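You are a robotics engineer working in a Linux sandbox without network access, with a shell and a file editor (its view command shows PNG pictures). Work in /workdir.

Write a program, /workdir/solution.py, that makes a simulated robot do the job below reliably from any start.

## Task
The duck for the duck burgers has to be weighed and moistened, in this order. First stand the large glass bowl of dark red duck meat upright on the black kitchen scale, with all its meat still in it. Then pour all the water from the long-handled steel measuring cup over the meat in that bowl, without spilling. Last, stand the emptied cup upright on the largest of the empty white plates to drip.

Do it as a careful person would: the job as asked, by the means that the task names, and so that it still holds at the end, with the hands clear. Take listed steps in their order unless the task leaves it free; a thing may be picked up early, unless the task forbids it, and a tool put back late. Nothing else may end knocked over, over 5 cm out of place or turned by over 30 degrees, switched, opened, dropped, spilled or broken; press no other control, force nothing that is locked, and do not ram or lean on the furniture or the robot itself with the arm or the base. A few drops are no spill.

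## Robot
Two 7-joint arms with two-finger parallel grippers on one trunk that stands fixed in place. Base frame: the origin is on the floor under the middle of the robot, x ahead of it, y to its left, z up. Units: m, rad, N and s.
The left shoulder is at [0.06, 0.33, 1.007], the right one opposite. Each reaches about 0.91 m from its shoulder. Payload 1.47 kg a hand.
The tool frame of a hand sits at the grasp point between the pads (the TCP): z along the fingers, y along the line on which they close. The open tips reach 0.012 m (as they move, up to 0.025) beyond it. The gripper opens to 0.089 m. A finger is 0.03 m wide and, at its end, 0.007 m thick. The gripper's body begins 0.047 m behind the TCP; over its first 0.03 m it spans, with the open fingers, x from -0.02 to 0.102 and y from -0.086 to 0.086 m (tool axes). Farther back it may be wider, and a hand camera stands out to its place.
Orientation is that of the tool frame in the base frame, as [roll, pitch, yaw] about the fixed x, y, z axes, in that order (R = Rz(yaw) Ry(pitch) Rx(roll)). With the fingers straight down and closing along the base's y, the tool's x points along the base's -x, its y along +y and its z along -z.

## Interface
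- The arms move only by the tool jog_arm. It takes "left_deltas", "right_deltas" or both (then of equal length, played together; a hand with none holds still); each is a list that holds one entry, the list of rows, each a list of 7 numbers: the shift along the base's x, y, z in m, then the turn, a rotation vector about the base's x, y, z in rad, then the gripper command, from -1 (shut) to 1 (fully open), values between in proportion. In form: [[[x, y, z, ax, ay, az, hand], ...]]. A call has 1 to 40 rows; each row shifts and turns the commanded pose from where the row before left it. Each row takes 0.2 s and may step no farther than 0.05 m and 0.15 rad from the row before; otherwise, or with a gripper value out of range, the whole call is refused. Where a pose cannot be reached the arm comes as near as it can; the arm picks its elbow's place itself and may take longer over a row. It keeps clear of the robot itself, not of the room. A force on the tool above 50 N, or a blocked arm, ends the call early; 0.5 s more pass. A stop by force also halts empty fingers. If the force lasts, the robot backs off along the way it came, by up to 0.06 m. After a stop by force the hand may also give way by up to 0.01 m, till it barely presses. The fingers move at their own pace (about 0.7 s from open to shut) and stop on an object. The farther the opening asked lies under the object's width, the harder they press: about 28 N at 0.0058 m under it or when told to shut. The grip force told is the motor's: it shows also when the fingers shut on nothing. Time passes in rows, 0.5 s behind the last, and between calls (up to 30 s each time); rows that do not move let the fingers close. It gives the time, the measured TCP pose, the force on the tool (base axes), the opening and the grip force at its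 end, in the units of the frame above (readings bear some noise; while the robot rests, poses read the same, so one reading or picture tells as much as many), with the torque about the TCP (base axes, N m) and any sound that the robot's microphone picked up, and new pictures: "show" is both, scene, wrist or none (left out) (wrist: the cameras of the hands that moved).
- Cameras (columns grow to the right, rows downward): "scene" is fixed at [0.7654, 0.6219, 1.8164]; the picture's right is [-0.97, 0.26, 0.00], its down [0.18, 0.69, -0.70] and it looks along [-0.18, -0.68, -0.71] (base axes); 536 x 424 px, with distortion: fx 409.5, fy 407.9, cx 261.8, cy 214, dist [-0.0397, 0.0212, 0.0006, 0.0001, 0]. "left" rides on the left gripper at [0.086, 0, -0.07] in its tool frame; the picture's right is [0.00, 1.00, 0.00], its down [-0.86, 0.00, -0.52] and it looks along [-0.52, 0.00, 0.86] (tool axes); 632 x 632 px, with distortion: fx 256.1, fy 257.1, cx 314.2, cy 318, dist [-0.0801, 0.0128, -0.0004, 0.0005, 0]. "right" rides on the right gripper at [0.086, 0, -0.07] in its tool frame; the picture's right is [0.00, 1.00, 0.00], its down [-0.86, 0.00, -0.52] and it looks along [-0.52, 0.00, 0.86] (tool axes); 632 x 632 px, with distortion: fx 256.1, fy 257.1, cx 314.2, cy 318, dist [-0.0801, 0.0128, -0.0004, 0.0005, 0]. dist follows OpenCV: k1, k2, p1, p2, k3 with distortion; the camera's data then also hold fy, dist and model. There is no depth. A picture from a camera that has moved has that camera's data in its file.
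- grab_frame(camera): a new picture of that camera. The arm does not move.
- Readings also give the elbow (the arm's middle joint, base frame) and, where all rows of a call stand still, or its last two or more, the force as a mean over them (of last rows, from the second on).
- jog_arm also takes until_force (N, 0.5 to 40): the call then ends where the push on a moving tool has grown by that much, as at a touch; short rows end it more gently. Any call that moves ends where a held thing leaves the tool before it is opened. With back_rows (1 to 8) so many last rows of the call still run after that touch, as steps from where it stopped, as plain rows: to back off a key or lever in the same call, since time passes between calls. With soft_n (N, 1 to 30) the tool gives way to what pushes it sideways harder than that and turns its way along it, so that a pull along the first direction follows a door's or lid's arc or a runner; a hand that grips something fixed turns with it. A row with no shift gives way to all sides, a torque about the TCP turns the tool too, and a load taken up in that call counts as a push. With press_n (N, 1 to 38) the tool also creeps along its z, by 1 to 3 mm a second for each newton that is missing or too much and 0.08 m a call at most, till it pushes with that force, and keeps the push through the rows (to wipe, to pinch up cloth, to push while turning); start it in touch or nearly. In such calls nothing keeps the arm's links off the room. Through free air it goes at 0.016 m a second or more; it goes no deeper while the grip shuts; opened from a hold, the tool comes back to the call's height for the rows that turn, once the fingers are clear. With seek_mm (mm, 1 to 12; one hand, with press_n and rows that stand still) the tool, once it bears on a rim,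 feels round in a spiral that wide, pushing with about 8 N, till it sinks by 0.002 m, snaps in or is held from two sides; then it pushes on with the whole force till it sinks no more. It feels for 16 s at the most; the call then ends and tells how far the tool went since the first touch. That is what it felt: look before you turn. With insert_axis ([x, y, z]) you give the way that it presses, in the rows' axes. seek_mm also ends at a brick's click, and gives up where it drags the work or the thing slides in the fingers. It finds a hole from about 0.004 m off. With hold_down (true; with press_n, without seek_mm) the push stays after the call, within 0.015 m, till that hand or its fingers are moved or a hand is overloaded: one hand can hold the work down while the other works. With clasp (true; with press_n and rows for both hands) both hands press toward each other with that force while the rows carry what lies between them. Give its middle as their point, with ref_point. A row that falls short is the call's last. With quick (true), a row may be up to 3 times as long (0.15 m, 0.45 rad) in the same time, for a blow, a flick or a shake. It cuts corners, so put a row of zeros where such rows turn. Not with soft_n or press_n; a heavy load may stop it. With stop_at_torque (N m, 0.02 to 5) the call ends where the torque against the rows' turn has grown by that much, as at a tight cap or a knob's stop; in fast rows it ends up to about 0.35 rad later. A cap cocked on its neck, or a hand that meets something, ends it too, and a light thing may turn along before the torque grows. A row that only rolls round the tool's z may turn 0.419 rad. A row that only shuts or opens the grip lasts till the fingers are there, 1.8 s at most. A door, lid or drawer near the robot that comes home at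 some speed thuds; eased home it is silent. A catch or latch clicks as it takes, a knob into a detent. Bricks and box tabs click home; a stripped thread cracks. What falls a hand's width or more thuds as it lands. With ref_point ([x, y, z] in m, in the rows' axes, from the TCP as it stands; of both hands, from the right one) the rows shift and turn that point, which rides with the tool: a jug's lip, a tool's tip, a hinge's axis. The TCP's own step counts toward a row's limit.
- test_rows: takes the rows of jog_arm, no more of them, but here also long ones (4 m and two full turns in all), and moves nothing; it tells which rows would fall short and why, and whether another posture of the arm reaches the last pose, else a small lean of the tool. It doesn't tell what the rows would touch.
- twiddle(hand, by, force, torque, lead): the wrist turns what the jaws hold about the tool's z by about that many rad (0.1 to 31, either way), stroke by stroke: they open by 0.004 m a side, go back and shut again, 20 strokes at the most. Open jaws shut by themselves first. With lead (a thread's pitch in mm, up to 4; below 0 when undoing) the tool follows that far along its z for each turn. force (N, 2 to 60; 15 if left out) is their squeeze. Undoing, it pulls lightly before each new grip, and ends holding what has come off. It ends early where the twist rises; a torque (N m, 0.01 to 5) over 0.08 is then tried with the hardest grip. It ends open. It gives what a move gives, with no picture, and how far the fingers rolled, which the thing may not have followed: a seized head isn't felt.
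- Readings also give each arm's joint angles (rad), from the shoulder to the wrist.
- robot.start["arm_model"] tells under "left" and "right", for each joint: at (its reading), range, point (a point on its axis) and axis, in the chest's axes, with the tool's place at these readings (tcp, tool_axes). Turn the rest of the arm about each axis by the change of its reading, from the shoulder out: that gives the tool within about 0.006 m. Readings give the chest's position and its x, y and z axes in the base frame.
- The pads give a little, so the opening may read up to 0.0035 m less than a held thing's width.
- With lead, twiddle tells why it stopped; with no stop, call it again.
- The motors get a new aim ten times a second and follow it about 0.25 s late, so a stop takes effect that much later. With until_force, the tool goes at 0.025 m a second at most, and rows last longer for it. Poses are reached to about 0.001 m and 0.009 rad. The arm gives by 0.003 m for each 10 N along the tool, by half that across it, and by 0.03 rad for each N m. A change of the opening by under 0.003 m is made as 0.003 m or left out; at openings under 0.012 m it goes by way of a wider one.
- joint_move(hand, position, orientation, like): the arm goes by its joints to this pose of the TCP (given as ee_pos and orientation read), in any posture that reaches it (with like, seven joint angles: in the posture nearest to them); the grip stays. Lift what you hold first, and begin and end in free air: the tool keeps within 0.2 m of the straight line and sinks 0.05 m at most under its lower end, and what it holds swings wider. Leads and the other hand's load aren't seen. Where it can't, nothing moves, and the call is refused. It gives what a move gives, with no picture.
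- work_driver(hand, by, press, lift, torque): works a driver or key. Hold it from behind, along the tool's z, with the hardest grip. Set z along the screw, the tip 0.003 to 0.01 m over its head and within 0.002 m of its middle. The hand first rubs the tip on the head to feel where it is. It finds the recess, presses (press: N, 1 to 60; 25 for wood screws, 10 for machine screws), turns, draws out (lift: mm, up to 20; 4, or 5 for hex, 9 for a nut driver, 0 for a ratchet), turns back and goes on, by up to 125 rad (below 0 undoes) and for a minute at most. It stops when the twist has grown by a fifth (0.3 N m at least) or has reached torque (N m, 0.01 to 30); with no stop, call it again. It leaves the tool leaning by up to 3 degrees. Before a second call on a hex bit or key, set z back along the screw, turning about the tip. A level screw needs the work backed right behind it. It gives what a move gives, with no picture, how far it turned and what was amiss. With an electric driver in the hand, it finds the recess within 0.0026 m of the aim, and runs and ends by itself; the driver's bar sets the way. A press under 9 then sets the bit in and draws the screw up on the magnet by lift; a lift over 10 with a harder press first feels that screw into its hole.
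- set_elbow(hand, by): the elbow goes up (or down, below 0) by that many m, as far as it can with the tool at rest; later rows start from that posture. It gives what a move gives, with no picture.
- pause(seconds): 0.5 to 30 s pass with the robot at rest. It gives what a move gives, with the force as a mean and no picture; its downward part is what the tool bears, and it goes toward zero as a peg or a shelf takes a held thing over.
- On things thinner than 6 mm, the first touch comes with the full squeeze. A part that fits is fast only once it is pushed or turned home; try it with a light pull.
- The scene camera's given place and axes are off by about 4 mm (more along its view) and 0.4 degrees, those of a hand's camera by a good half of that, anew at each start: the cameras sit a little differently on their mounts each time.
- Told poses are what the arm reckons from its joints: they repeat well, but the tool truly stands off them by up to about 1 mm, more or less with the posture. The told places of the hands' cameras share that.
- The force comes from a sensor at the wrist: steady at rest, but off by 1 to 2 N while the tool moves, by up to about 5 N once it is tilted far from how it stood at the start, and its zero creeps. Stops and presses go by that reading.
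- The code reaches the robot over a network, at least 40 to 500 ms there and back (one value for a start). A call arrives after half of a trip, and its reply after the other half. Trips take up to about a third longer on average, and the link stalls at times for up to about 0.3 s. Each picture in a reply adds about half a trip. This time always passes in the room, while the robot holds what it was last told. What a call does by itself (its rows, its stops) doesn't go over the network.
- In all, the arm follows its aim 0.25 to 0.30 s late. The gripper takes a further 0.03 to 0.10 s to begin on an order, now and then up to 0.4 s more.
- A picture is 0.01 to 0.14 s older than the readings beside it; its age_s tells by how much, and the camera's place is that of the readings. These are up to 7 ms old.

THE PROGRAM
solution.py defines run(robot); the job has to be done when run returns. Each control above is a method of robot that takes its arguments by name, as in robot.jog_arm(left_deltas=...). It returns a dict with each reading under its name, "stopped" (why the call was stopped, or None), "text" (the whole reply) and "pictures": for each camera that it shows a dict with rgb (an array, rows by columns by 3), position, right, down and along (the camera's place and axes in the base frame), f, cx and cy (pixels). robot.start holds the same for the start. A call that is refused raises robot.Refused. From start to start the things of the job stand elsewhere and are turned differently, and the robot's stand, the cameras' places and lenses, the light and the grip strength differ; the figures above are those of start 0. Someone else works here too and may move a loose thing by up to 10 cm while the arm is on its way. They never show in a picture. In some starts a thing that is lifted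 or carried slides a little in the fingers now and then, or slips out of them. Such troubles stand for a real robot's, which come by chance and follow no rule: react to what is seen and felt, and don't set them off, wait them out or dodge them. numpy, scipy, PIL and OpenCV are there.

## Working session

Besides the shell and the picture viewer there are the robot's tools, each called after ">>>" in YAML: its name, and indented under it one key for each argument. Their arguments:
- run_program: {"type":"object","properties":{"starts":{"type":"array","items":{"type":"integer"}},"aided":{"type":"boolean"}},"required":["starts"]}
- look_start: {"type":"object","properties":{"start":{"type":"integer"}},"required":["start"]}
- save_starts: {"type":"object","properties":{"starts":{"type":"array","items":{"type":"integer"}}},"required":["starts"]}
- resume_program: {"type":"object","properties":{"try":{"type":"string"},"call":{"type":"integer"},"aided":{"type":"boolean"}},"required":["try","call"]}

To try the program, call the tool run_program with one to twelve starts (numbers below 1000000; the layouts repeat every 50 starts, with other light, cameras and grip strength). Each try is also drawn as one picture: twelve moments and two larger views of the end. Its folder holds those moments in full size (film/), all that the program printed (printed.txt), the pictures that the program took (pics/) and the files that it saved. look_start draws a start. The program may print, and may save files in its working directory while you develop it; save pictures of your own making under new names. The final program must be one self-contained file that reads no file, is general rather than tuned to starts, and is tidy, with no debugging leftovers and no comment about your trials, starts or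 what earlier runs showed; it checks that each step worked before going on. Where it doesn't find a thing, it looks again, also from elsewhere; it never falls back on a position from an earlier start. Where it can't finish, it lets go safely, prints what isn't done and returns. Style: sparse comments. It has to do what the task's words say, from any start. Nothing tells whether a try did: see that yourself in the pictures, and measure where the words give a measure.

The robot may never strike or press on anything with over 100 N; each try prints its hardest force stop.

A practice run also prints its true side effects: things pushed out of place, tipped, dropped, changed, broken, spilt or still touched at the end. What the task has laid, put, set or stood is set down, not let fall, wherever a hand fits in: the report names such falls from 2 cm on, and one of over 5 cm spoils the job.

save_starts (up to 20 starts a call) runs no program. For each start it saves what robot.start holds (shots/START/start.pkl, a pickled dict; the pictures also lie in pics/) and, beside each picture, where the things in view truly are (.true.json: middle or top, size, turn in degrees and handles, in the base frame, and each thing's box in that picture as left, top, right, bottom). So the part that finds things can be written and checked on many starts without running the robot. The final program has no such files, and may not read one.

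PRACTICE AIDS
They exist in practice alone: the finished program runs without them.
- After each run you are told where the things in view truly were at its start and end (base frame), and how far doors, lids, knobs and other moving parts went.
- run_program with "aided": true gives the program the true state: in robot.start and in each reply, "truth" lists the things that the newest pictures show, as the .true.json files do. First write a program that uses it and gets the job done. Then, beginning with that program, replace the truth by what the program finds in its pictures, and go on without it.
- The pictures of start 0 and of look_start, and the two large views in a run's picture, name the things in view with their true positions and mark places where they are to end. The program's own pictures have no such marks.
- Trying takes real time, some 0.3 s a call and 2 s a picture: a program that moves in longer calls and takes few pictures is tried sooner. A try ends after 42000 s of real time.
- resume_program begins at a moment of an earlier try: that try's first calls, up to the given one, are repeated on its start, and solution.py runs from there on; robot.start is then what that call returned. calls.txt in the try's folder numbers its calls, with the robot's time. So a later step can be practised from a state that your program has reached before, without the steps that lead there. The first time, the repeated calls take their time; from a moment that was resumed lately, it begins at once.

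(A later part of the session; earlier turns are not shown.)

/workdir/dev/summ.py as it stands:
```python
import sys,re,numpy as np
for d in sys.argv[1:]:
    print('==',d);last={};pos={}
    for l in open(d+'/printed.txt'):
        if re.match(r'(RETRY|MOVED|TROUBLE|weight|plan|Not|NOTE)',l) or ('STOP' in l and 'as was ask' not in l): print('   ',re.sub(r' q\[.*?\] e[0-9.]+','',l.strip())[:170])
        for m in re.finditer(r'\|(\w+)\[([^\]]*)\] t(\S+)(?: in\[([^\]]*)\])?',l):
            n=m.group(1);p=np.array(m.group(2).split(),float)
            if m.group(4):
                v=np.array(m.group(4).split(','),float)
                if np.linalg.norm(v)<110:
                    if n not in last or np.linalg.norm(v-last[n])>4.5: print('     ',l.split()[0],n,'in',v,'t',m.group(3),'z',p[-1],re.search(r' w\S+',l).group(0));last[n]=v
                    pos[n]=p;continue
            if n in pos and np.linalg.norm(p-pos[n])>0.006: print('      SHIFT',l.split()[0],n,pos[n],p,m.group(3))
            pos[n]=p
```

```bash
cd /workdir && python3 dev/summ.py runs/012_*; grep -h "see \|inhand\|meat \|^The" runs/012_start20/printed.txt
```

```text
== runs/012_start20
    plan right c1.5 az-8 lean54 z0.991
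      32.3 bowl in [-34.  54.  31.] t 1 z 0.969  w0.0085
    plan left c3.1 az-28 lean43 z0.968 lip-119 to4
      96.9 cup in [-38. -12. -18.] t 0 z 0.975  w0.0792
== runs/012_start21
    plan right c1.7 az3 lean54 z0.991
      31.3 bowl in [-36. -54.  32.] t 1 z 0.968  w0.009
      46.1 bowl in [-38. -55.  38.] t 1 z 1.048  w0.007
    plan left c3.1 az-31 lean43 z0.968 lip193 to-1
      87.5 cup in [-36.  23. -16.] t 0 z 0.956  w0.0787
    RETRY advance the left arm fell short of its aim
    RETRY let_go the left arm fell short of its aim
    Not done: stand the cup on the plate (the left arm fell short of its aim).
== runs/012_start25
    plan right c0.5 az-23 lean47 z0.991
      28.1 bowl in [-31.  55.  36.] t 1 z 0.969  w0.008
      38.0 bowl in [-37.  54.  41.] t 2 z 1.047  w0.0076
    plan left c2.6 az-56 lean43 z0.968 lip-103 to22
      84.4 cup in [-37. -22. -18.] t 0 z 0.956  w0.0788
    90.3 jog_a l p[0.466 -0.07 1.103] w0.06 g0.0 f[-0.2 1.8 0.1] |cup[0.455 -0.047 0.956] t5 STOP stopped in row 11 (left hand): the held thing left the tool; the commanded p
      SHIFT 90.3 cup [ 0.462 -0.025  0.976] [ 0.455 -0.047  0.956] 5
    RETRY advance the left arm was stopped on its way
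      SHIFT 91.9 cup [ 0.455 -0.047  0.956] [ 0.472 -0.05   0.956] 0
    plan left c3.0 az-91 lean43 z0.968 lip-103 to22
      161.7 cup in [-39. -20. -14.] t 11 z 1.073  w0.0772
      SHIFT 173.5 cup [0.61  0.053 0.962] [0.616 0.052 0.962] 0
    Note: the cup slipped out of the fingers and may have spilt.
  see scale 0.96 [0.636, 0.217, 0.928] yaw0 err[1, 2]
  see plate 0.95 [0.836, -0.015, 0.934] yaw0 err[-3, 0]
  see bowl 0.72 [0.926, -0.272, 0.92] yaw0 err[6, -3]
  see cup 0.99 [0.647, -0.014, 0.923] yaw134 err[0, 2]
  see herbs 0.85 [0.637, -0.253, 0.929] yaw0
  see bowl 0.89 [0.92, -0.269, 0.931] yaw0 err[0, 0]
  meat 852
  see bowl 0.97 [0.92, -0.271, 0.931] yaw0 err[0, -2]
  see bowl 0.82 [0.919, -0.271, 0.931] yaw0 err[-1, -2]
  inhand bowl 4mm 2deg
  inhand bowl 5mm 2deg
  inhand bowl 3mm 1deg
  see scale 0.98 [0.634, 0.215, 0.929] yaw0 err[-1, 0]
  inhand bowl 3mm 2deg
  see scale 0.23 [0.54, 0.305, 0.922] yaw42 err[-95, 90] MISS
  see scale 0.74 [0.64, 0.213, 0.92] yaw-2 err[5, -2]
  see bowl 0.96 [0.62, 0.217, 0.949] yaw0 err[2, -2]
  meat 989
  see cup 1.04 [0.644, -0.017, 0.931] yaw136 err[-3, -1]
  see plate 0.94 [0.839, -0.016, 0.931] yaw0 err[0, -1]
  see cup 1.04 [0.646, -0.014, 0.928] yaw135 err[-1, 2]
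  see cup 1.06 [0.646, -0.015, 0.929] yaw135 err[-1, 1]
  inhand cup 1mm 0deg
  inhand cup 2mm 0deg
  see bowl 0.06 [0.658, 0.126, 0.94] yaw0 err[40, -93] MISS
  see bowl 0.23 [0.49, 0.233, 0.946] yaw0 err[-128, 14] MISS
  see bowl 0.61 [0.624, 0.218, 0.94] yaw0 err[6, -1]
  inhand cup 2mm 1deg
  inhand cup 2mm 1deg
  see bowl 0.89 [0.617, 0.222, 0.942] yaw0 err[-1, 3]
  inhand cup 2mm 7deg
  inhand cup 4mm 1deg
  inhand cup 3mm 0deg
  inhand cup 3mm 1deg
  inhand cup 2mm 1deg
  see plate 0.98 [0.839, -0.013, 0.928] yaw0 err[0, 2]
  inhand cup 3mm 1deg
  see plate 0.94 [0.84, -0.013, 0.931] yaw0 err[1, 2]
  inhand cup 2mm 1deg
  see plate 0.95 [0.841, -0.014, 0.93] yaw0 err[2, 1]
  see cup 0.94 [0.839, -0.014, 0.931] yaw142 err[2, 1]
  see plate 0.97 [0.841, -0.014, 0.931] yaw0 err[2, 1]
  see bowl 0.92 [0.615, 0.217, 0.955] yaw0 err[-3, -2]
  see cup 0.92 [0.847, -0.014, 0.926] yaw140 err[10, 1]
The bowl is on the scale, the water is poured and the cup is on the plate.
```

```bash
cd /workdir && ls && wc -l src/*.py && cat src/1_core.py src/3_arm.py
```

```text
__pycache__
dev
pics
runs
shots
solution.py
src
start0
  112 src/1_core.py
  209 src/2_vision.py
  120 src/3_arm.py
  179 src/4_plan.py
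  340 src/5_job.py
  960 total
"""Weigh the duck, moisten it from the measuring cup and stand the cup on the plate."""
from collections import namedtuple
from itertools import islice, product

import cv2
import numpy as np
from numpy import radians as rad
from numpy.linalg import inv, norm
from scipy import ndimage
from scipy.spatial.transform import Rotation

COUNTER = 0.93
BOWL_RADIUS, BOWL_HEIGHT, BOWL_FLARE = 0.076, 0.075, rad(23)
CUP_RADIUS, CUP_HEIGHT, HANDLE_END, HANDLE_WIDTH = 0.0393, 0.052, 0.126, 0.016
PLATE_RADIUS, PLATE_HEIGHT, PLATE_WELL = 0.1, 0.019, 0.006
SCALE_LENGTH, SCALE_WIDTH, SCALE_HEIGHT, PAN_OFFSET = 0.22, 0.17, 0.018, 0.018
HERBS_RADIUS, HERBS_HEIGHT = 0.06, 0.055
LOW_CLUTTER, TALL_CLUTTER = 0.06, 0.22
ALOFT = COUNTER + TALL_CLUTTER + 0.08
NEARBY = 0.14

OPEN = 0.089
CAMERA = np.array([0.086, 0.0, -0.07])
WRIST_BACK, WRIST_SIDE = 0.2465, 0.076
FOLDED, STRETCHED = 0.16, 0.643
UP = np.array([0.0, 0.0, 1.0])


class Trouble(Exception):
    """A step did not work."""


# Geometry. A pose is a 4 x 4 matrix; a thing's origin is the middle of its foot.

def pose(position=(0, 0, 0), axes=np.eye(3)):
    out = np.eye(4)
    out[:3, :3], out[:3, 3] = axes, position
    return out


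def heading(angle):
    return np.stack([np.cos(angle), np.sin(angle), np.zeros_like(angle)], -1)


def azimuth(vector):
    return np.arctan2(vector[1], vector[0])


def wrap(angle):
    return (angle + np.pi) % (2 * np.pi) - np.pi


def turn(vector):
    return Rotation.from_rotvec(vector).as_matrix()


def upright(x, y, z, yaw=0.0):
    return pose((x, y, z), turn(yaw * UP))


def shifted(frame, by):
    return pose(by) @ frame


def raised(frame, by):
    return shifted(frame, by * UP)


def backed(tool, by):
    return tool @ pose((0, 0, -by))


def twisted(twists):
    """Poses for rows of shift and rotation vector."""
    out = np.tile(np.eye(4), (len(twists), 1, 1))
    out[:, :3, :3], out[:, :3, 3] = turn(twists[:, 3:]), twists[:, :3]
    return out


def apply(frame, points):
    return np.asarray(points) @ frame[:3, :3].T + frame[:3, 3]


def difference(a, b):
    """Shift and rotation vector from pose a to pose b."""
    return b[:3, 3] - a[:3, 3], Rotation.from_matrix(b[:3, :3] @ a[:3, :3].T).as_rotvec()


def between(a, b, share):
    shift, spin = difference(a, b)
    return pose(a[:3, 3] + share * shift, turn(share * spin) @ a[:3, :3])


def apart(a, b):
    return norm(a[:2, 3] - b[:2, 3])


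def grid(*axes):
    return np.stack(np.meshgrid(*axes, indexing="ij"), -1).reshape(-1, len(axes))


def circle(radius, height=0.0, count=72):
    return radius * heading(np.linspace(0, 2 * np.pi, count, endpoint=False)) + height * UP


def tool_axes(toward, lean):
    """Fingers leaning from straight down toward an azimuth, the camera on top."""
    z = heading(toward) * np.sin(lean) - UP * np.cos(lean)
    x = heading(toward) * np.cos(lean) + UP * np.sin(lean)
    return np.column_stack([x, np.cross(z, x), z])


# Motion

class Arm:
    def __init__(self, robot, name):
        self.robot, self.name = robot, name
        model = robot.start["arm_model"][name]
        self.shoulder = np.add(robot.start["chest position"], model["point"][0])
        self.side = np.sign(self.shoulder[1])
        self.swing_sense = model["axis"][0][2]
        self.opening = OPEN
        self.parked = False
        self.read(robot.start)

    def read(self, reply):
        axes = Rotation.from_euler("xyz", reply[self.name + "_orientation"]).as_matrix()
        self.tool = pose(reply[self.name + "_ee_pos"], axes)
        self.width = reply[self.name + "_width"]
        self.load = -reply[self.name + "_wrist_force"][2]
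        return not reply["stopped"]

    def bearing(self, thing):
        return azimuth(thing[:3, 3] - self.shoulder)

    def stretch(self, tool):
        """Least distance from shoulder to wrist with the tool at this pose."""
        span = backed(tool, WRIST_BACK)[:3, 3] - self.shoulder
        along = span @ tool[:3, 2]
        return np.hypot(along, norm(span - along * tool[:3, 2]) - WRIST_SIDE)

    def rows(self, poses):
        grip = 2 * self.opening / OPEN - 1
        return [[*np.concatenate(difference(a, b)).tolist(), grip] for a, b in zip(poses, poses[1:])]

    def jog(self, poses, **options):
        return self.read(self.robot.jog_arm(**{self.name + "_deltas": [self.rows(poses)]}, **options))

    def can_follow(self, path):
        reply = self.robot.test_rows(**{self.name + "_deltas": [self.rows([self.tool, *path])]})
        return "fall short" not in reply["text"]

    def follow(self, path, speed=0.1, spin=0.4, **options):
        """Glide through the poses at these mean speeds. False if the arm was stopped."""
        self.parked = False
        path = [self.tool, *path]
        steps = [difference(a, b) for a, b in zip(path, path[1:])]
        times = np.cumsum([0] + [max(norm(s) / speed, norm(t) / spin, 1e-3) for s, t in steps])
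        calls = int(np.ceil(times[-1] / 7.6))
        count = max(2, int(np.ceil(times[-1] / calls / 0.2)))
        ease = (1 - np.cos(np.pi * np.arange(1, count + 1) / count)) / 2
        for call in range(calls):
            places = np.interp((call + ease) / calls * times[-1], times, np.arange(len(path)))
            places = np.minimum(places, len(path) - 1 - 1e-9)
            poses = [between(path[int(i)], path[int(i) + 1], i % 1) for i in places]
            if not self.jog([self.tool, *poses, poses[-1]], **options):
                return False
            shift, twist = difference(self.tool, poses[-1])
            if norm(shift) > 0.012 or norm(twist) > 0.09:
                raise Trouble(f"the {self.name} arm fell short of its aim")
        return True

    def move(self, *path, **options):
        if not self.follow(path, **options):
            raise Trouble(f"the {self.name} arm was stopped on its way")

    def set_opening(self, opening):
        self.opening = opening
        self.jog([self.tool] * 4)

    def wait(self, seconds):
        self.read(self.robot.pause(seconds=seconds))

    def raise_elbow(self):
        self.read(self.robot.set_elbow(hand=self.name, by=0.15))

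    def rise(self, height, speed=0.1):
        """Go up to this height, drawing in as far as the reach demands."""
        if self.tool[2, 3] < height - 0.005:
            self.move(self.within_reach(raised(self.tool, height - self.tool[2, 3])), speed=speed)

    def within_reach(self, tool):
        for _ in range(80):
            if self.stretch(tool) <= STRETCHED - 0.02:
                break
            tool = shifted(tool, -0.005 * heading(self.bearing(backed(tool, WRIST_BACK))))
        return tool

    def swing(self, tool):
        """Go by the joints to a pose high in the air, with the elbow up."""
        swing = self.swing_sense * self.bearing(backed(tool, WRIST_BACK))
        self.parked = False
        try:
            reply = self.robot.joint_move(
                hand=self.name, position=tool[:3, 3].tolist(),
                orientation=Rotation.from_matrix(tool[:3, :3]).as_euler("xyz").tolist(),
                like=[float(swing), -0.3, 0.0, 1.7, 0.0, 1.0, 0.0])
        except self.robot.Refused:
            return self.move(tool)
        if not self.read(reply):
            raise Trouble(f"the {self.name} arm was stopped on its way")

    def park(self):
        if not self.parked:
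            self.rise(ALOFT)
            self.swing(pose(self.shoulder + (0.34, 0.17 * self.side, 0.33),
                            tool_axes(rad(-20) * self.side, rad(55))))
            self.parked = True

    def hover(self, tool):
        """Go to a pose above the low clutter."""
        if self.parked:
            self.swing(self.within_reach(raised(tool, max(ALOFT - tool[2, 3], 0))))
        self.move(tool, speed=0.13)

    def viewpoint(self, thing, height):
        toward = self.bearing(thing)
        axes = tool_axes(toward, rad(50))
        camera = thing[:3, 3] + height * UP - 0.32 * height * heading(toward)
        return self.within_reach(pose(camera - axes @ CAMERA, axes))
```

```bash
cd /workdir && cat src/4_plan.py src/5_job.py
```

```text
# Planning. Shapes are rows of balls: x, y, z, radius.

Plan = namedtuple("Plan", "cost arm grasp lip toward", defaults=(None, None))
BARRED = 100
POUR_TILTS = rad(np.arange(0, 111, 10))

FINGERS = np.array([(x, side * y, z, r) for side in (-1, 1) for x, y, z, r in (
    (-0.009, 0.044, 0.009, 0.008), (0.009, 0.044, 0.009, 0.008),
    (0, 0.052, -0.02, 0.015), (0, 0.067, -0.047, 0.019))])
HAND = np.array([
    (0, -0.05, -0.075, 0.024), (0, 0.05, -0.075, 0.024), (0, 0, -0.075, 0.03),
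    (-0.015, 0, -0.1, 0.04), (0, 0, -0.14, 0.048), (0, 0, -0.19, 0.045), (0, 0, -0.245, 0.055),
    (0.05, 0, -0.09, 0.018), (0.086, 0, -0.08, 0.026)])
CUP = np.vstack([
    np.c_[np.vstack([circle(CUP_RADIUS, h, 16) for h in (0, CUP_HEIGHT)]), np.full(32, 0.002)],
    [(x, 0, CUP_HEIGHT, HANDLE_WIDTH / 2) for x in np.linspace(0.05, HANDLE_END - 0.005, 5)]])

# Angle of the handle from the fingers' direction, lean of the fingers, depth under the rim.
CUP_GRASPS = [*product((0, -18, 18, -35, 35, -50, 50), (44, 50, 55), (0.008, 0.016)),
              *product((180, -164, 164, -148, 148), (39, 43), [0.014]),
              *product((180, -164, 164, -148, 148), [47], [0.008])]


def placed(frame, balls):
    return np.c_[apply(frame, balls[:, :3]), balls[:, 3]]


def hand_balls(arm, tool):
    """The hand behind its fingers, with the wrist on the shoulder's side or below."""
    back, along = backed(tool, WRIST_BACK)[:3, 3], tool[:3, 2]
    sides = [v - (v @ along) * along for v in (arm.shoulder - back, -UP)]
    wrists = [(*(back + WRIST_SIDE * v / (norm(v) + 1e-9)), 0.045) for v in sides]
    return np.vstack([placed(tool, HAND), wrists])


def clearance(balls, place, radius, height):
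    out = np.maximum(norm(balls[:, :2] - place[:2, 3], axis=1) - radius, 0)
    over = np.maximum(balls[:, 2] - place[2, 3] - height, 0)
    return np.min(np.hypot(out, over) - balls[:, 3])


def penalty(value, easy, limit):
    """Nothing on the easy side, 1 at the limit and prohibitive beyond it."""
    share = max((value - easy) / (limit - easy), 0.0)
    return share ** 2 + (BARRED if share > 1 else 0)


def cheapest(options):
    return min(options, key=lambda option: option[0])


def ranked(plans):
    return sorted((plan for plan in plans if plan.cost < BARRED), key=lambda plan: plan.cost)


def pan_of(scale):
    return scale @ pose((-PAN_OFFSET, 0, SCALE_HEIGHT))


def pouring(grip, bowl, lip, toward, tilt):
    """Tool pose with the cup tilted over its lip, as low over the bowl's middle as is safe."""
    cup = pose(axes=turn(tilt * np.cross(UP, heading(lip))))
    cup = pose(axes=turn((toward - azimuth((cup @ inv(grip))[:3, 2])) * UP)) @ cup
    cup = shifted(cup, -apply(cup, CUP_RADIUS * heading(lip) + CUP_HEIGHT * UP))
    tool = cup @ inv(grip)
    x, y, z, radius = np.vstack([placed(cup, CUP), placed(tool, FINGERS), placed(tool, HAND)]).T
    out = np.hypot(x, y) - BOWL_RADIUS
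    dip = np.maximum(out - radius - 0.015, 0) + np.clip(-out - radius - 0.015, 0, 0.012)
    lift = np.max(radius - z - dip) + np.interp(tilt, rad([0, 40]), [0.04, 0.016])
    return shifted(tool, bowl[:3, 3] + (BOWL_HEIGHT + lift) * UP)


class Planner:
    """Chooses grasps and poses. Beside the stretch of counter that the job's things span,
    anything up to a bottle's height may stand, so the hands keep out of there."""

    def __init__(self, arms, places):
        self.arms, self.places = arms, places
        self.failed = []
        spots = np.array([place[:2, 3] for place in places.values()])
        self.right, self.left = spots[:, 1].min() - 0.2, spots[:, 1].max() + 0.13
        self.front = spots[:, 0].min() - 0.13

    def cost(self, arm, tool, grip=None):
        hand = hand_balls(arm, tool)
        balls = np.vstack([hand, placed(tool, FINGERS)])
        stretch = arm.stretch(tool)
        cost = penalty(stretch, 0.59, STRETCHED) + penalty(stretch, 0.25, FOLDED)
        cost += penalty(abs(wrap(azimuth(tool[:3, 2]) - arm.bearing(tool))), 0, rad(75))
        cost += penalty(np.min(hand[4:, 2] - hand[4:, 3]) - COUNTER - LOW_CLUTTER, 0.025, 0.005)
        if grip is not None:
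            balls = np.vstack([balls, placed(tool @ grip, CUP)])
        x, y, z, radius = balls.T
        gap = np.max([np.minimum(self.left - y, y - self.right), self.front - x,
                      z - COUNTER - TALL_CLUTTER], axis=0) - radius
        return cost + penalty(gap.min(), 0.05, 0.005)

    def cost_among_bowls(self, arm, tool):
        balls = np.vstack([hand_balls(arm, tool), placed(tool, FINGERS)])
        gap = clearance(balls, self.places["bowl"], BOWL_RADIUS, BOWL_HEIGHT)
        cost = self.cost(arm, tool) + penalty(gap, 0.03, 0.002)
        if "herbs" in self.places:
            gap = clearance(balls, self.places["herbs"], HERBS_RADIUS, HERBS_HEIGHT)
            cost += 200 * max(0.008 - gap, 0)
        return cost

    def failures(self, arm, tool):
        steps = [difference(plan.grasp, tool) for plan in self.failed if plan.arm is arm]
        return sum(norm(shift) < 0.02 and norm(spin) < rad(12) for shift, spin in steps)

    @staticmethod
    def standing(arm, grip, place, cost):
        """Cost and tool pose for standing a held thing upright at a place."""
        straight = arm.bearing(place) - azimuth(inv(grip)[:3, 2])
        tools = [upright(*place[:3, 3], straight + aside) @ inv(grip)
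                 for aside in rad([0, -10, 10, -25, 25])]
        return cheapest((cost(arm, raised(tool, 0.015)), tool) for tool in tools)

    def on_scale(self, arm, grip):
        return self.standing(arm, grip, pan_of(self.places["scale"]), self.cost)

    def on_plate(self, arm, grip):
        plate, options = self.places["plate"], []
        for short in (0.0, 0.008, 0.016):
            place = shifted(plate, PLATE_WELL * UP - short * heading(arm.bearing(plate)))
            cost, tool = self.standing(arm, grip, place, self.cost_among_bowls)
            options.append((cost + 35 * short, tool))
        return cheapest(options)

    def bowl_plans(self, meat, at_hand):
        """Pinches of the bowl's wall, best where no meat lies against it."""
        bowl, plans = self.places["bowl"], []
        for arm, at, lean in product(self.arms, rad(np.arange(0, 360, 5)), rad([-50, -42, 42, 50])):
            out, along = heading(at), np.cross(UP, heading(at))
            across = out * np.cos(BOWL_FLARE) - UP * np.sin(BOWL_FLARE)
            downhill = -UP * np.cos(BOWL_FLARE) - out * np.sin(BOWL_FLARE)
            z = downhill * np.cos(lean) + along * np.sin(lean)
            y = across * np.sign(np.cross(across, z)[2])
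            point = bowl[:3, 3] + BOWL_HEIGHT * UP + (BOWL_RADIUS - 0.0015) * out + 0.015 * downhill
            tool = pose(point - 0.002 * np.sign(lean) * along, np.column_stack([np.cross(y, z), y, z]))
            if arm.stretch(tool) > STRETCHED:
                continue
            cost = self.cost(arm, raised(tool, 0.02)) + 2 * (abs(lean) - rad(42))
            if cost < BARRED:
                gap = np.min(norm(meat - bowl[:2, 3] - 0.054 * out[:2], axis=1), initial=0.03)
                cost += 4 * (1 - gap / 0.03) ** 2 + self.on_scale(arm, inv(tool) @ bowl)[0]
                cost += 0.3 * (1 - np.cos(at - azimuth(self.places["scale"][:3, 3] - bowl[:3, 3])))
                plans.append(Plan(cost + 3 * self.failures(arm, tool) + 0.5 * (arm is not at_hand), arm, tool))
        return ranked(plans)

    def with_pour(self, plan):
        """The plan with the best lip and tool azimuth for pouring."""
        arm, bowl, grip = plan.arm, self.places["bowl"], inv(plan.grasp) @ self.places["cup"]
        options = []
        for side, aside in product(rad([-62, -45, 45, 62]), rad([-30, -15, 0, 15, 30, 45])):
            lip, toward = azimuth(inv(grip)[:3, 2]) + side, arm.bearing(bowl) + aside
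            tools = [pouring(grip, bowl, lip, toward, tilt) for tilt in rad([0, 25, 45, 65, 90, 110])]
            fall = np.mean([tool[2, 3] for tool in tools[2:]]) - bowl[2, 3] - BOWL_HEIGHT
            cost = max(self.cost(arm, tool, grip) for tool in tools) + 25 * fall
            options.append(Plan(plan.cost + cost, arm, plan.grasp, lip, toward))
        return cheapest(options)

    def cup_plans(self, full):
        """Grasps round the cup's body. A full cup may have to change hands after the pour."""
        cup, plans = self.places["cup"], []
        for arm, (handle, lean, depth) in product(self.arms, CUP_GRASPS):
            axes = tool_axes(azimuth(cup[:3, 0]) - rad(handle), rad(lean))
            tool = pose(cup[:3, 3] + (CUP_HEIGHT - depth) * UP, axes)
            cost = max(self.cost_among_bowls(arm, backed(tool, by)) for by in (0, 0.035, 0.07))
            if cost < BARRED:
                cost += min(self.on_plate(arm, inv(tool) @ cup)[0], 20 if full else BARRED)
                cost += 0.3 * (abs(handle) >= 50) + 150 * (0.016 - depth) + 3 * self.failures(arm, tool)
                plans.append(Plan(cost, arm, tool))
        if full:
            pours = (self.with_pour(plan) for plan in ranked(plans))
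            plans = islice((plan for plan in pours if plan.cost < BARRED), 12)
        return ranked(plans)


# The job

# Opening to come in with, opening to squeeze with, and the widths that mean a good grip.
Jaws = namedtuple("Jaws", "open shut least most")
JAWS = {"bowl": Jaws(0.032, 0.0, 0.002, 0.013), "cup": Jaws(OPEN, 0.06, 0.073, 0.083)}
SUPPORTS = {"scale": (0.095, SCALE_HEIGHT), "plate": (0.08, PLATE_WELL)}
OUTLOOKS = [(0.34, 0.24, 15), (0.48, 0.08, 0), (0.46, 0.42, 35)]
ROUNDS = 12


def stand_off(grasp):
    return raised(backed(grasp, 0.05), 0.025)


class Job:
    def __init__(self, robot):
        self.robot = robot
        self.arms = [Arm(robot, "right"), Arm(robot, "left")]
        self.places = {}
        self.planner = None
        self.held = self.grip = None
        self.meat = None
        self.poured = False
        self.doubts = []

    # Looking

    def view(self, camera=None):
        camera = camera or self.arm.name
        hiding = [apply(arm.tool, shape) for arm in self.arms if arm.name == camera
                  for shape in (PALM, *finger_shapes(arm.width))]
        if self.held:
            hiding.append(apply(self.arm.tool @ self.grip, OPAQUE[self.held]))
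        return View(self.robot.grab_frame(camera=camera)["pictures"][camera], hiding)

    def find(self, view, name, around, reach=NEARBY):
        """Like View.find, with the bowl or the cup at the height of what it stands on."""
        place = view.find(name, around, reach)
        if place is None or name not in JAWS:
            return place
        level = COUNTER + max((height for support, (radius, height) in SUPPORTS.items()
                               if support in self.places and apart(place, self.places[support]) < radius),
                              default=0)
        if abs(level - place[2, 3]) < 0.002:
            return place
        return view.find(name, upright(*place[:2, 3], level), 0.04)

    def use(self, arm):
        for other in self.arms:
            if other is not arm:
                other.park()
        self.arm = arm

    def survey(self, *needed):
        """Search the counter from high up, from one outlook after another, till these are found."""
        missing = [name for name in LOOKS if name in needed or name not in self.places]
        arms = sorted(self.arms, key=lambda arm: arm is not self.arm)
        for arm, (ahead, inward, toward) in product(arms, OUTLOOKS):
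            self.use(arm)
            arm.rise(ALOFT)
            arm.swing(pose(arm.shoulder + (ahead, -inward * arm.side, 0.3),
                           tool_axes(-rad(toward) * arm.side, rad(46))))
            view = self.view()
            for name in list(missing):
                place = self.find(view, name, self.places[name]) if name in self.places else None
                if place is None:
                    place = self.find(view, name, upright(0.7, 0, COUNTER), 0.6)
                if place is not None:
                    self.places[name] = place
                    missing.remove(name)
            if not set(missing) & set(needed):
                return
        raise Trouble("not found standing upright: " + ", ".join(name for name in missing if name in needed))

    def inspect(self, name):
        """Measure a thing's place from close above it, and give the view."""
        for height in (0.29, 0.29, 0.36, 0.26):
            before = self.places[name]
            self.use(min(self.arms, key=lambda arm: self.planner.cost(arm, arm.viewpoint(before, height))
                         + BARRED / 2 * (arm is not self.arm)))
            self.arm.hover(self.arm.viewpoint(before, height))
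            view = self.view()
            place = self.find(view, name, before)
            if place is None:
                self.survey(name)
            else:
                self.places[name] = place
                if apart(place, before) < 0.04:
                    return view
        raise Trouble(f"the {name} could not be made out from close by")

    def glance(self, name):
        """Check without moving, by any camera, where a thing stands now. False if none shows it."""
        before = self.places[name]
        other = next(arm.name for arm in self.arms if arm is not self.arm)
        for camera, error in ((self.arm.name, 0.005), (other, 0.025), ("scene", 0.03)):
            place = self.find(self.view(camera), name, before)
            if place is not None:
                if place[:3, 0] @ before[:3, 0] < 0:
                    place = place @ upright(0, 0, 0, np.pi)
                if apart(place, before) > error:
                    self.places[name] = place
                return True
        return False

    def bowl_on_scale(self):
        return apart(self.places["bowl"], pan_of(self.places["scale"])) < 0.035

    def cup_on_plate(self):
        return apart(self.places["cup"], self.places["plate"]) < 0.032

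    def seen_in_hand(self, name, grip):
        picture = self.robot.grab_frame(camera=self.arm.name)["pictures"][self.arm.name]
        return View(picture, [apply(self.arm.tool, PALM)]).in_hand(name, self.arm.tool, grip)

    def gripping(self):
        return JAWS[self.held].least < self.arm.width < JAWS[self.held].most

    def check_grip(self):
        """Follow the held thing if it has slid in the fingers, and say whether it has."""
        if not self.gripping():
            raise Trouble(f"the {self.held} is not held properly")
        grip = self.seen_in_hand(self.held, self.grip)
        if grip is None:
            return False
        shift, spin = difference(inv(self.grip), inv(grip))
        slid = norm(shift) > 0.009 or norm(spin) > rad(8)
        if slid:
            self.grip = grip
        return slid

    # Handling

    def reach_for(self, name, plan):
        """Bring the open fingers round a thing, looking again on the way in case it is moved."""
        arm = self.arm
        grip = inv(plan.grasp) @ self.places[name]
        arm.opening = JAWS[name].open
        for stop in (arm.within_reach(raised(stand_off(plan.grasp), 0.06)), stand_off(plan.grasp)):
            arm.hover(stop)
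            before, place = self.places[name], self.find(self.view(), name, self.places[name])
            if place is None:
                self.planner.failed.append(plan)
                raise Trouble(f"the {name} is not to be seen before the fingers")
            self.places[name] = place
            shift, spin = difference(before, place)
            if norm(shift) > 0.015 or norm(spin) > rad(12):
                raise Trouble(f"the {name} has been moved")
        arm.raise_elbow()
        grasp = place @ inv(grip)
        path = [grasp, raised(grasp, 0.02)]
        if plan.lip is not None:
            path += self.pour_path(plan, grip, POUR_TILTS)
        if not (arm.can_follow(path) and arm.follow([backed(grasp, 0.04), grasp], speed=0.03, until_force=6)):
            self.planner.failed.append(plan)
            raise Trouble(f"the fingers could not get round the {name}")
        if self.seen_in_hand(name, grip) is None:
            raise Trouble(f"the {name} is not between the fingers")

    def pick(self, name, plans):
        if not plans:
            raise Trouble(f"no grasp of the {name} is within reach")
        plan = plans[0]
        self.use(plan.arm)
        self.reach_for(name, plan)
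        self.arm.set_opening(JAWS[name].shut)
        if not JAWS[name].least < self.arm.width < JAWS[name].most:
            self.planner.failed.append(plan)
            self.arm.set_opening(JAWS[name].open)
            raise Trouble(f"the fingers did not shut on the {name} alone")
        self.held, self.grip = name, inv(self.arm.tool) @ self.places[name]
        self.arm.move(raised(self.arm.tool, 0.02), speed=0.03)
        self.check_grip()
        return plan

    def carry(self, tool, height):
        """Take the held thing, its foot at this height, to above where this tool pose puts it."""
        arm = self.arm
        arm.rise(arm.tool[2, 3] + height - (arm.tool @ self.grip)[2, 3], speed=0.06)
        arm.move(arm.within_reach(raised(tool, height - (tool @ self.grip)[2, 3])), speed=0.08)
        self.check_grip()

    def set_down(self, tool):
        """Lower the held thing till it bears on its support, and let go."""
        arm = self.arm
        arm.move(raised(tool, min(0.03, max(arm.tool[2, 3] - tool[2, 3], 0.01))), speed=0.06)
        arm.wait(0.5)
        hanging = arm.load
        for depth in (0.008, 0.02):
            touched = not arm.follow([raised(tool, -depth)], speed=0.01, until_force=3.5)
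            if touched or arm.load < hanging - 2.5:
                break
        else:
            raise Trouble(f"nothing bears the {self.held} where it was to stand")
        self.places[self.held] = upright(*(arm.tool @ self.grip)[:2, 3], (tool @ self.grip)[2, 3])
        arm.set_opening(JAWS[self.held].open)
        self.held = None
        self.withdraw()

    def withdraw(self):
        arm = self.arm
        if arm.tool[2, 3] < COUNTER + 0.16:
            arm.move(backed(arm.tool, 0.035), raised(backed(arm.tool, 0.06), 0.03), speed=0.05)
        arm.opening = OPEN

    def let_go(self):
        """Stand what is held back where it came from, and get the hand clear."""
        arm = self.arm
        arm.wait(1.0)
        if self.held and arm.width < JAWS[self.held].shut + 0.002:
            self.doubts.append(f"the {self.held} slipped out of the fingers"
                               + (" and may have spilt" if self.held == "cup" and not self.poured else ""))
            self.places[self.held] = upright(*(arm.tool @ self.grip)[:2, 3], COUNTER)
            self.held = None
        if not self.held:
            return self.withdraw()
        home = self.places[self.held] @ inv(self.grip)
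        if apart(arm.tool, home) > 0.02:
            arm.rise(home[2, 3] + (0.14 if self.held == "cup" else 0.085), speed=0.06)
            arm.move(pose(arm.tool[:3, 3], home[:3, :3]),
                     arm.within_reach(raised(home, arm.tool[2, 3] - home[2, 3])), speed=0.08)
        self.set_down(home)

    # The steps

    def weigh(self):
        meat = self.inspect("bowl").meat(self.places["bowl"])
        self.meat = self.meat or len(meat)
        if self.bowl_on_scale():
            return
        arm = self.pick("bowl", self.planner.bowl_plans(meat, self.arm)).arm
        for short in (0.2, 0.0):
            tool = self.planner.on_scale(arm, self.grip)[1]
            share = min(short / max(apart(arm.tool, tool), 0.01), 1)
            self.carry(between(tool, arm.tool, share), COUNTER + LOW_CLUTTER + 0.025)
            self.glance("scale")
        self.stand(self.planner.on_scale, "scale")
        if len(self.inspect("bowl").meat(self.places["bowl"])) < 0.7 * self.meat:
            self.doubts.append("the bowl seems to hold less meat than before")

    def stand(self, aim, support):
        cost, tool = aim(self.arm, self.grip)
        if cost >= BARRED:
            raise Trouble(f"the {support} is out of this hand's reach")
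        if apart(self.arm.tool, tool) > 0.04:
            self.carry(tool, (self.arm.tool @ self.grip)[2, 3])
        self.set_down(aim(self.arm, self.grip)[1])

    def pour_path(self, plan, grip, tilts):
        return [pouring(grip, self.places["bowl"], plan.lip, plan.toward, tilt) for tilt in tilts]

    def tilt(self, plan, tilts, spin):
        self.arm.move(*self.pour_path(plan, self.grip, tilts), speed=0.06, spin=spin)
        return self.check_grip()

    def pour(self):
        self.inspect("cup")
        self.glance("plate")
        plan = self.pick("cup", self.planner.cup_plans(full=True))
        seen = self.glance("bowl")
        if self.bowl_on_scale():
            tool = self.pour_path(plan, self.grip, [0])[0]
            self.carry(tool, (tool @ self.grip)[2, 3])
            self.tilt(plan, POUR_TILTS[:3], 0.25)
            seen |= self.glance("bowl")
        if not (seen and self.bowl_on_scale()):
            self.let_go()
            self.inspect("bowl")
            raise Trouble("the bowl was not seen on the scale")
        for first in (2, 5, 8):
            slid = self.tilt(plan, POUR_TILTS[first:first + 4], 0.15)
        if slid:
            self.tilt(plan, POUR_TILTS[-1:], 0.15)
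        self.arm.wait(2.0)
        if not self.gripping() or (self.arm.tool @ self.grip)[2, 2] > np.cos(rad(100)):
            raise Trouble("the cup was not tipped far enough to empty it")
        self.poured = True
        self.tilt(plan, POUR_TILTS[:4:-1], 0.42)
        self.tilt(plan, POUR_TILTS[5::-1], 0.42)

    def rest_cup(self):
        if not self.held:
            self.inspect("plate")
            self.inspect("cup")
            if self.cup_on_plate():
                return
            self.pick("cup", self.planner.cup_plans(full=False))
        seen = self.glance("plate")
        for height in (SCALE_HEIGHT + BOWL_HEIGHT + 0.028, LOW_CLUTTER):
            cost, tool = self.planner.on_plate(self.arm, self.grip)
            if cost < BARRED:
                self.carry(tool, COUNTER + height)
                seen |= self.glance("plate")
        if not seen:
            raise Trouble("the plate is not to be seen")
        self.stand(self.planner.on_plate, "plate")
        self.inspect("cup")
        self.glance("plate")

    def undone(self):
        """The steps that are still to do, in their order."""
        known = self.planner is not None
        steps = ((self.weigh, "stand the bowl on the scale", known and self.bowl_on_scale()),
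                 (self.pour, "pour the water over the meat", self.poured),
                 (self.rest_cup, "stand the cup on the plate",
                  self.poured and not self.held and self.cup_on_plate()))
        return [(step, words) for step, words, done in steps if not done]

    def advance(self):
        if self.planner is None:
            self.survey("scale", "plate", "bowl", "cup")
            self.planner = Planner(self.arms, self.places)
        step, _ = self.undone()[0]
        step()
        if not self.undone():
            self.survey("bowl", "cup")


def run(robot):
    job = Job(robot)
    reason = "it did not hold when checked"
    try:
        for _ in range(ROUNDS):
            try:
                job.advance()
            except (Trouble, robot.Refused) as trouble:
                reason = trouble
                job.let_go()
            if not job.undone():
                break
        job.arm.rise(ALOFT)
    except (Trouble, robot.Refused) as trouble:
        reason = trouble
    for doubt in job.doubts:
        print(f"Note: {doubt}.")
    if job.undone():
        print(f"Not done: {'; '.join(words for _, words in job.undone())} ({reason}).")
    else:
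        print("The bowl is on the scale, the water is poured and the cup is on the plate.")
```

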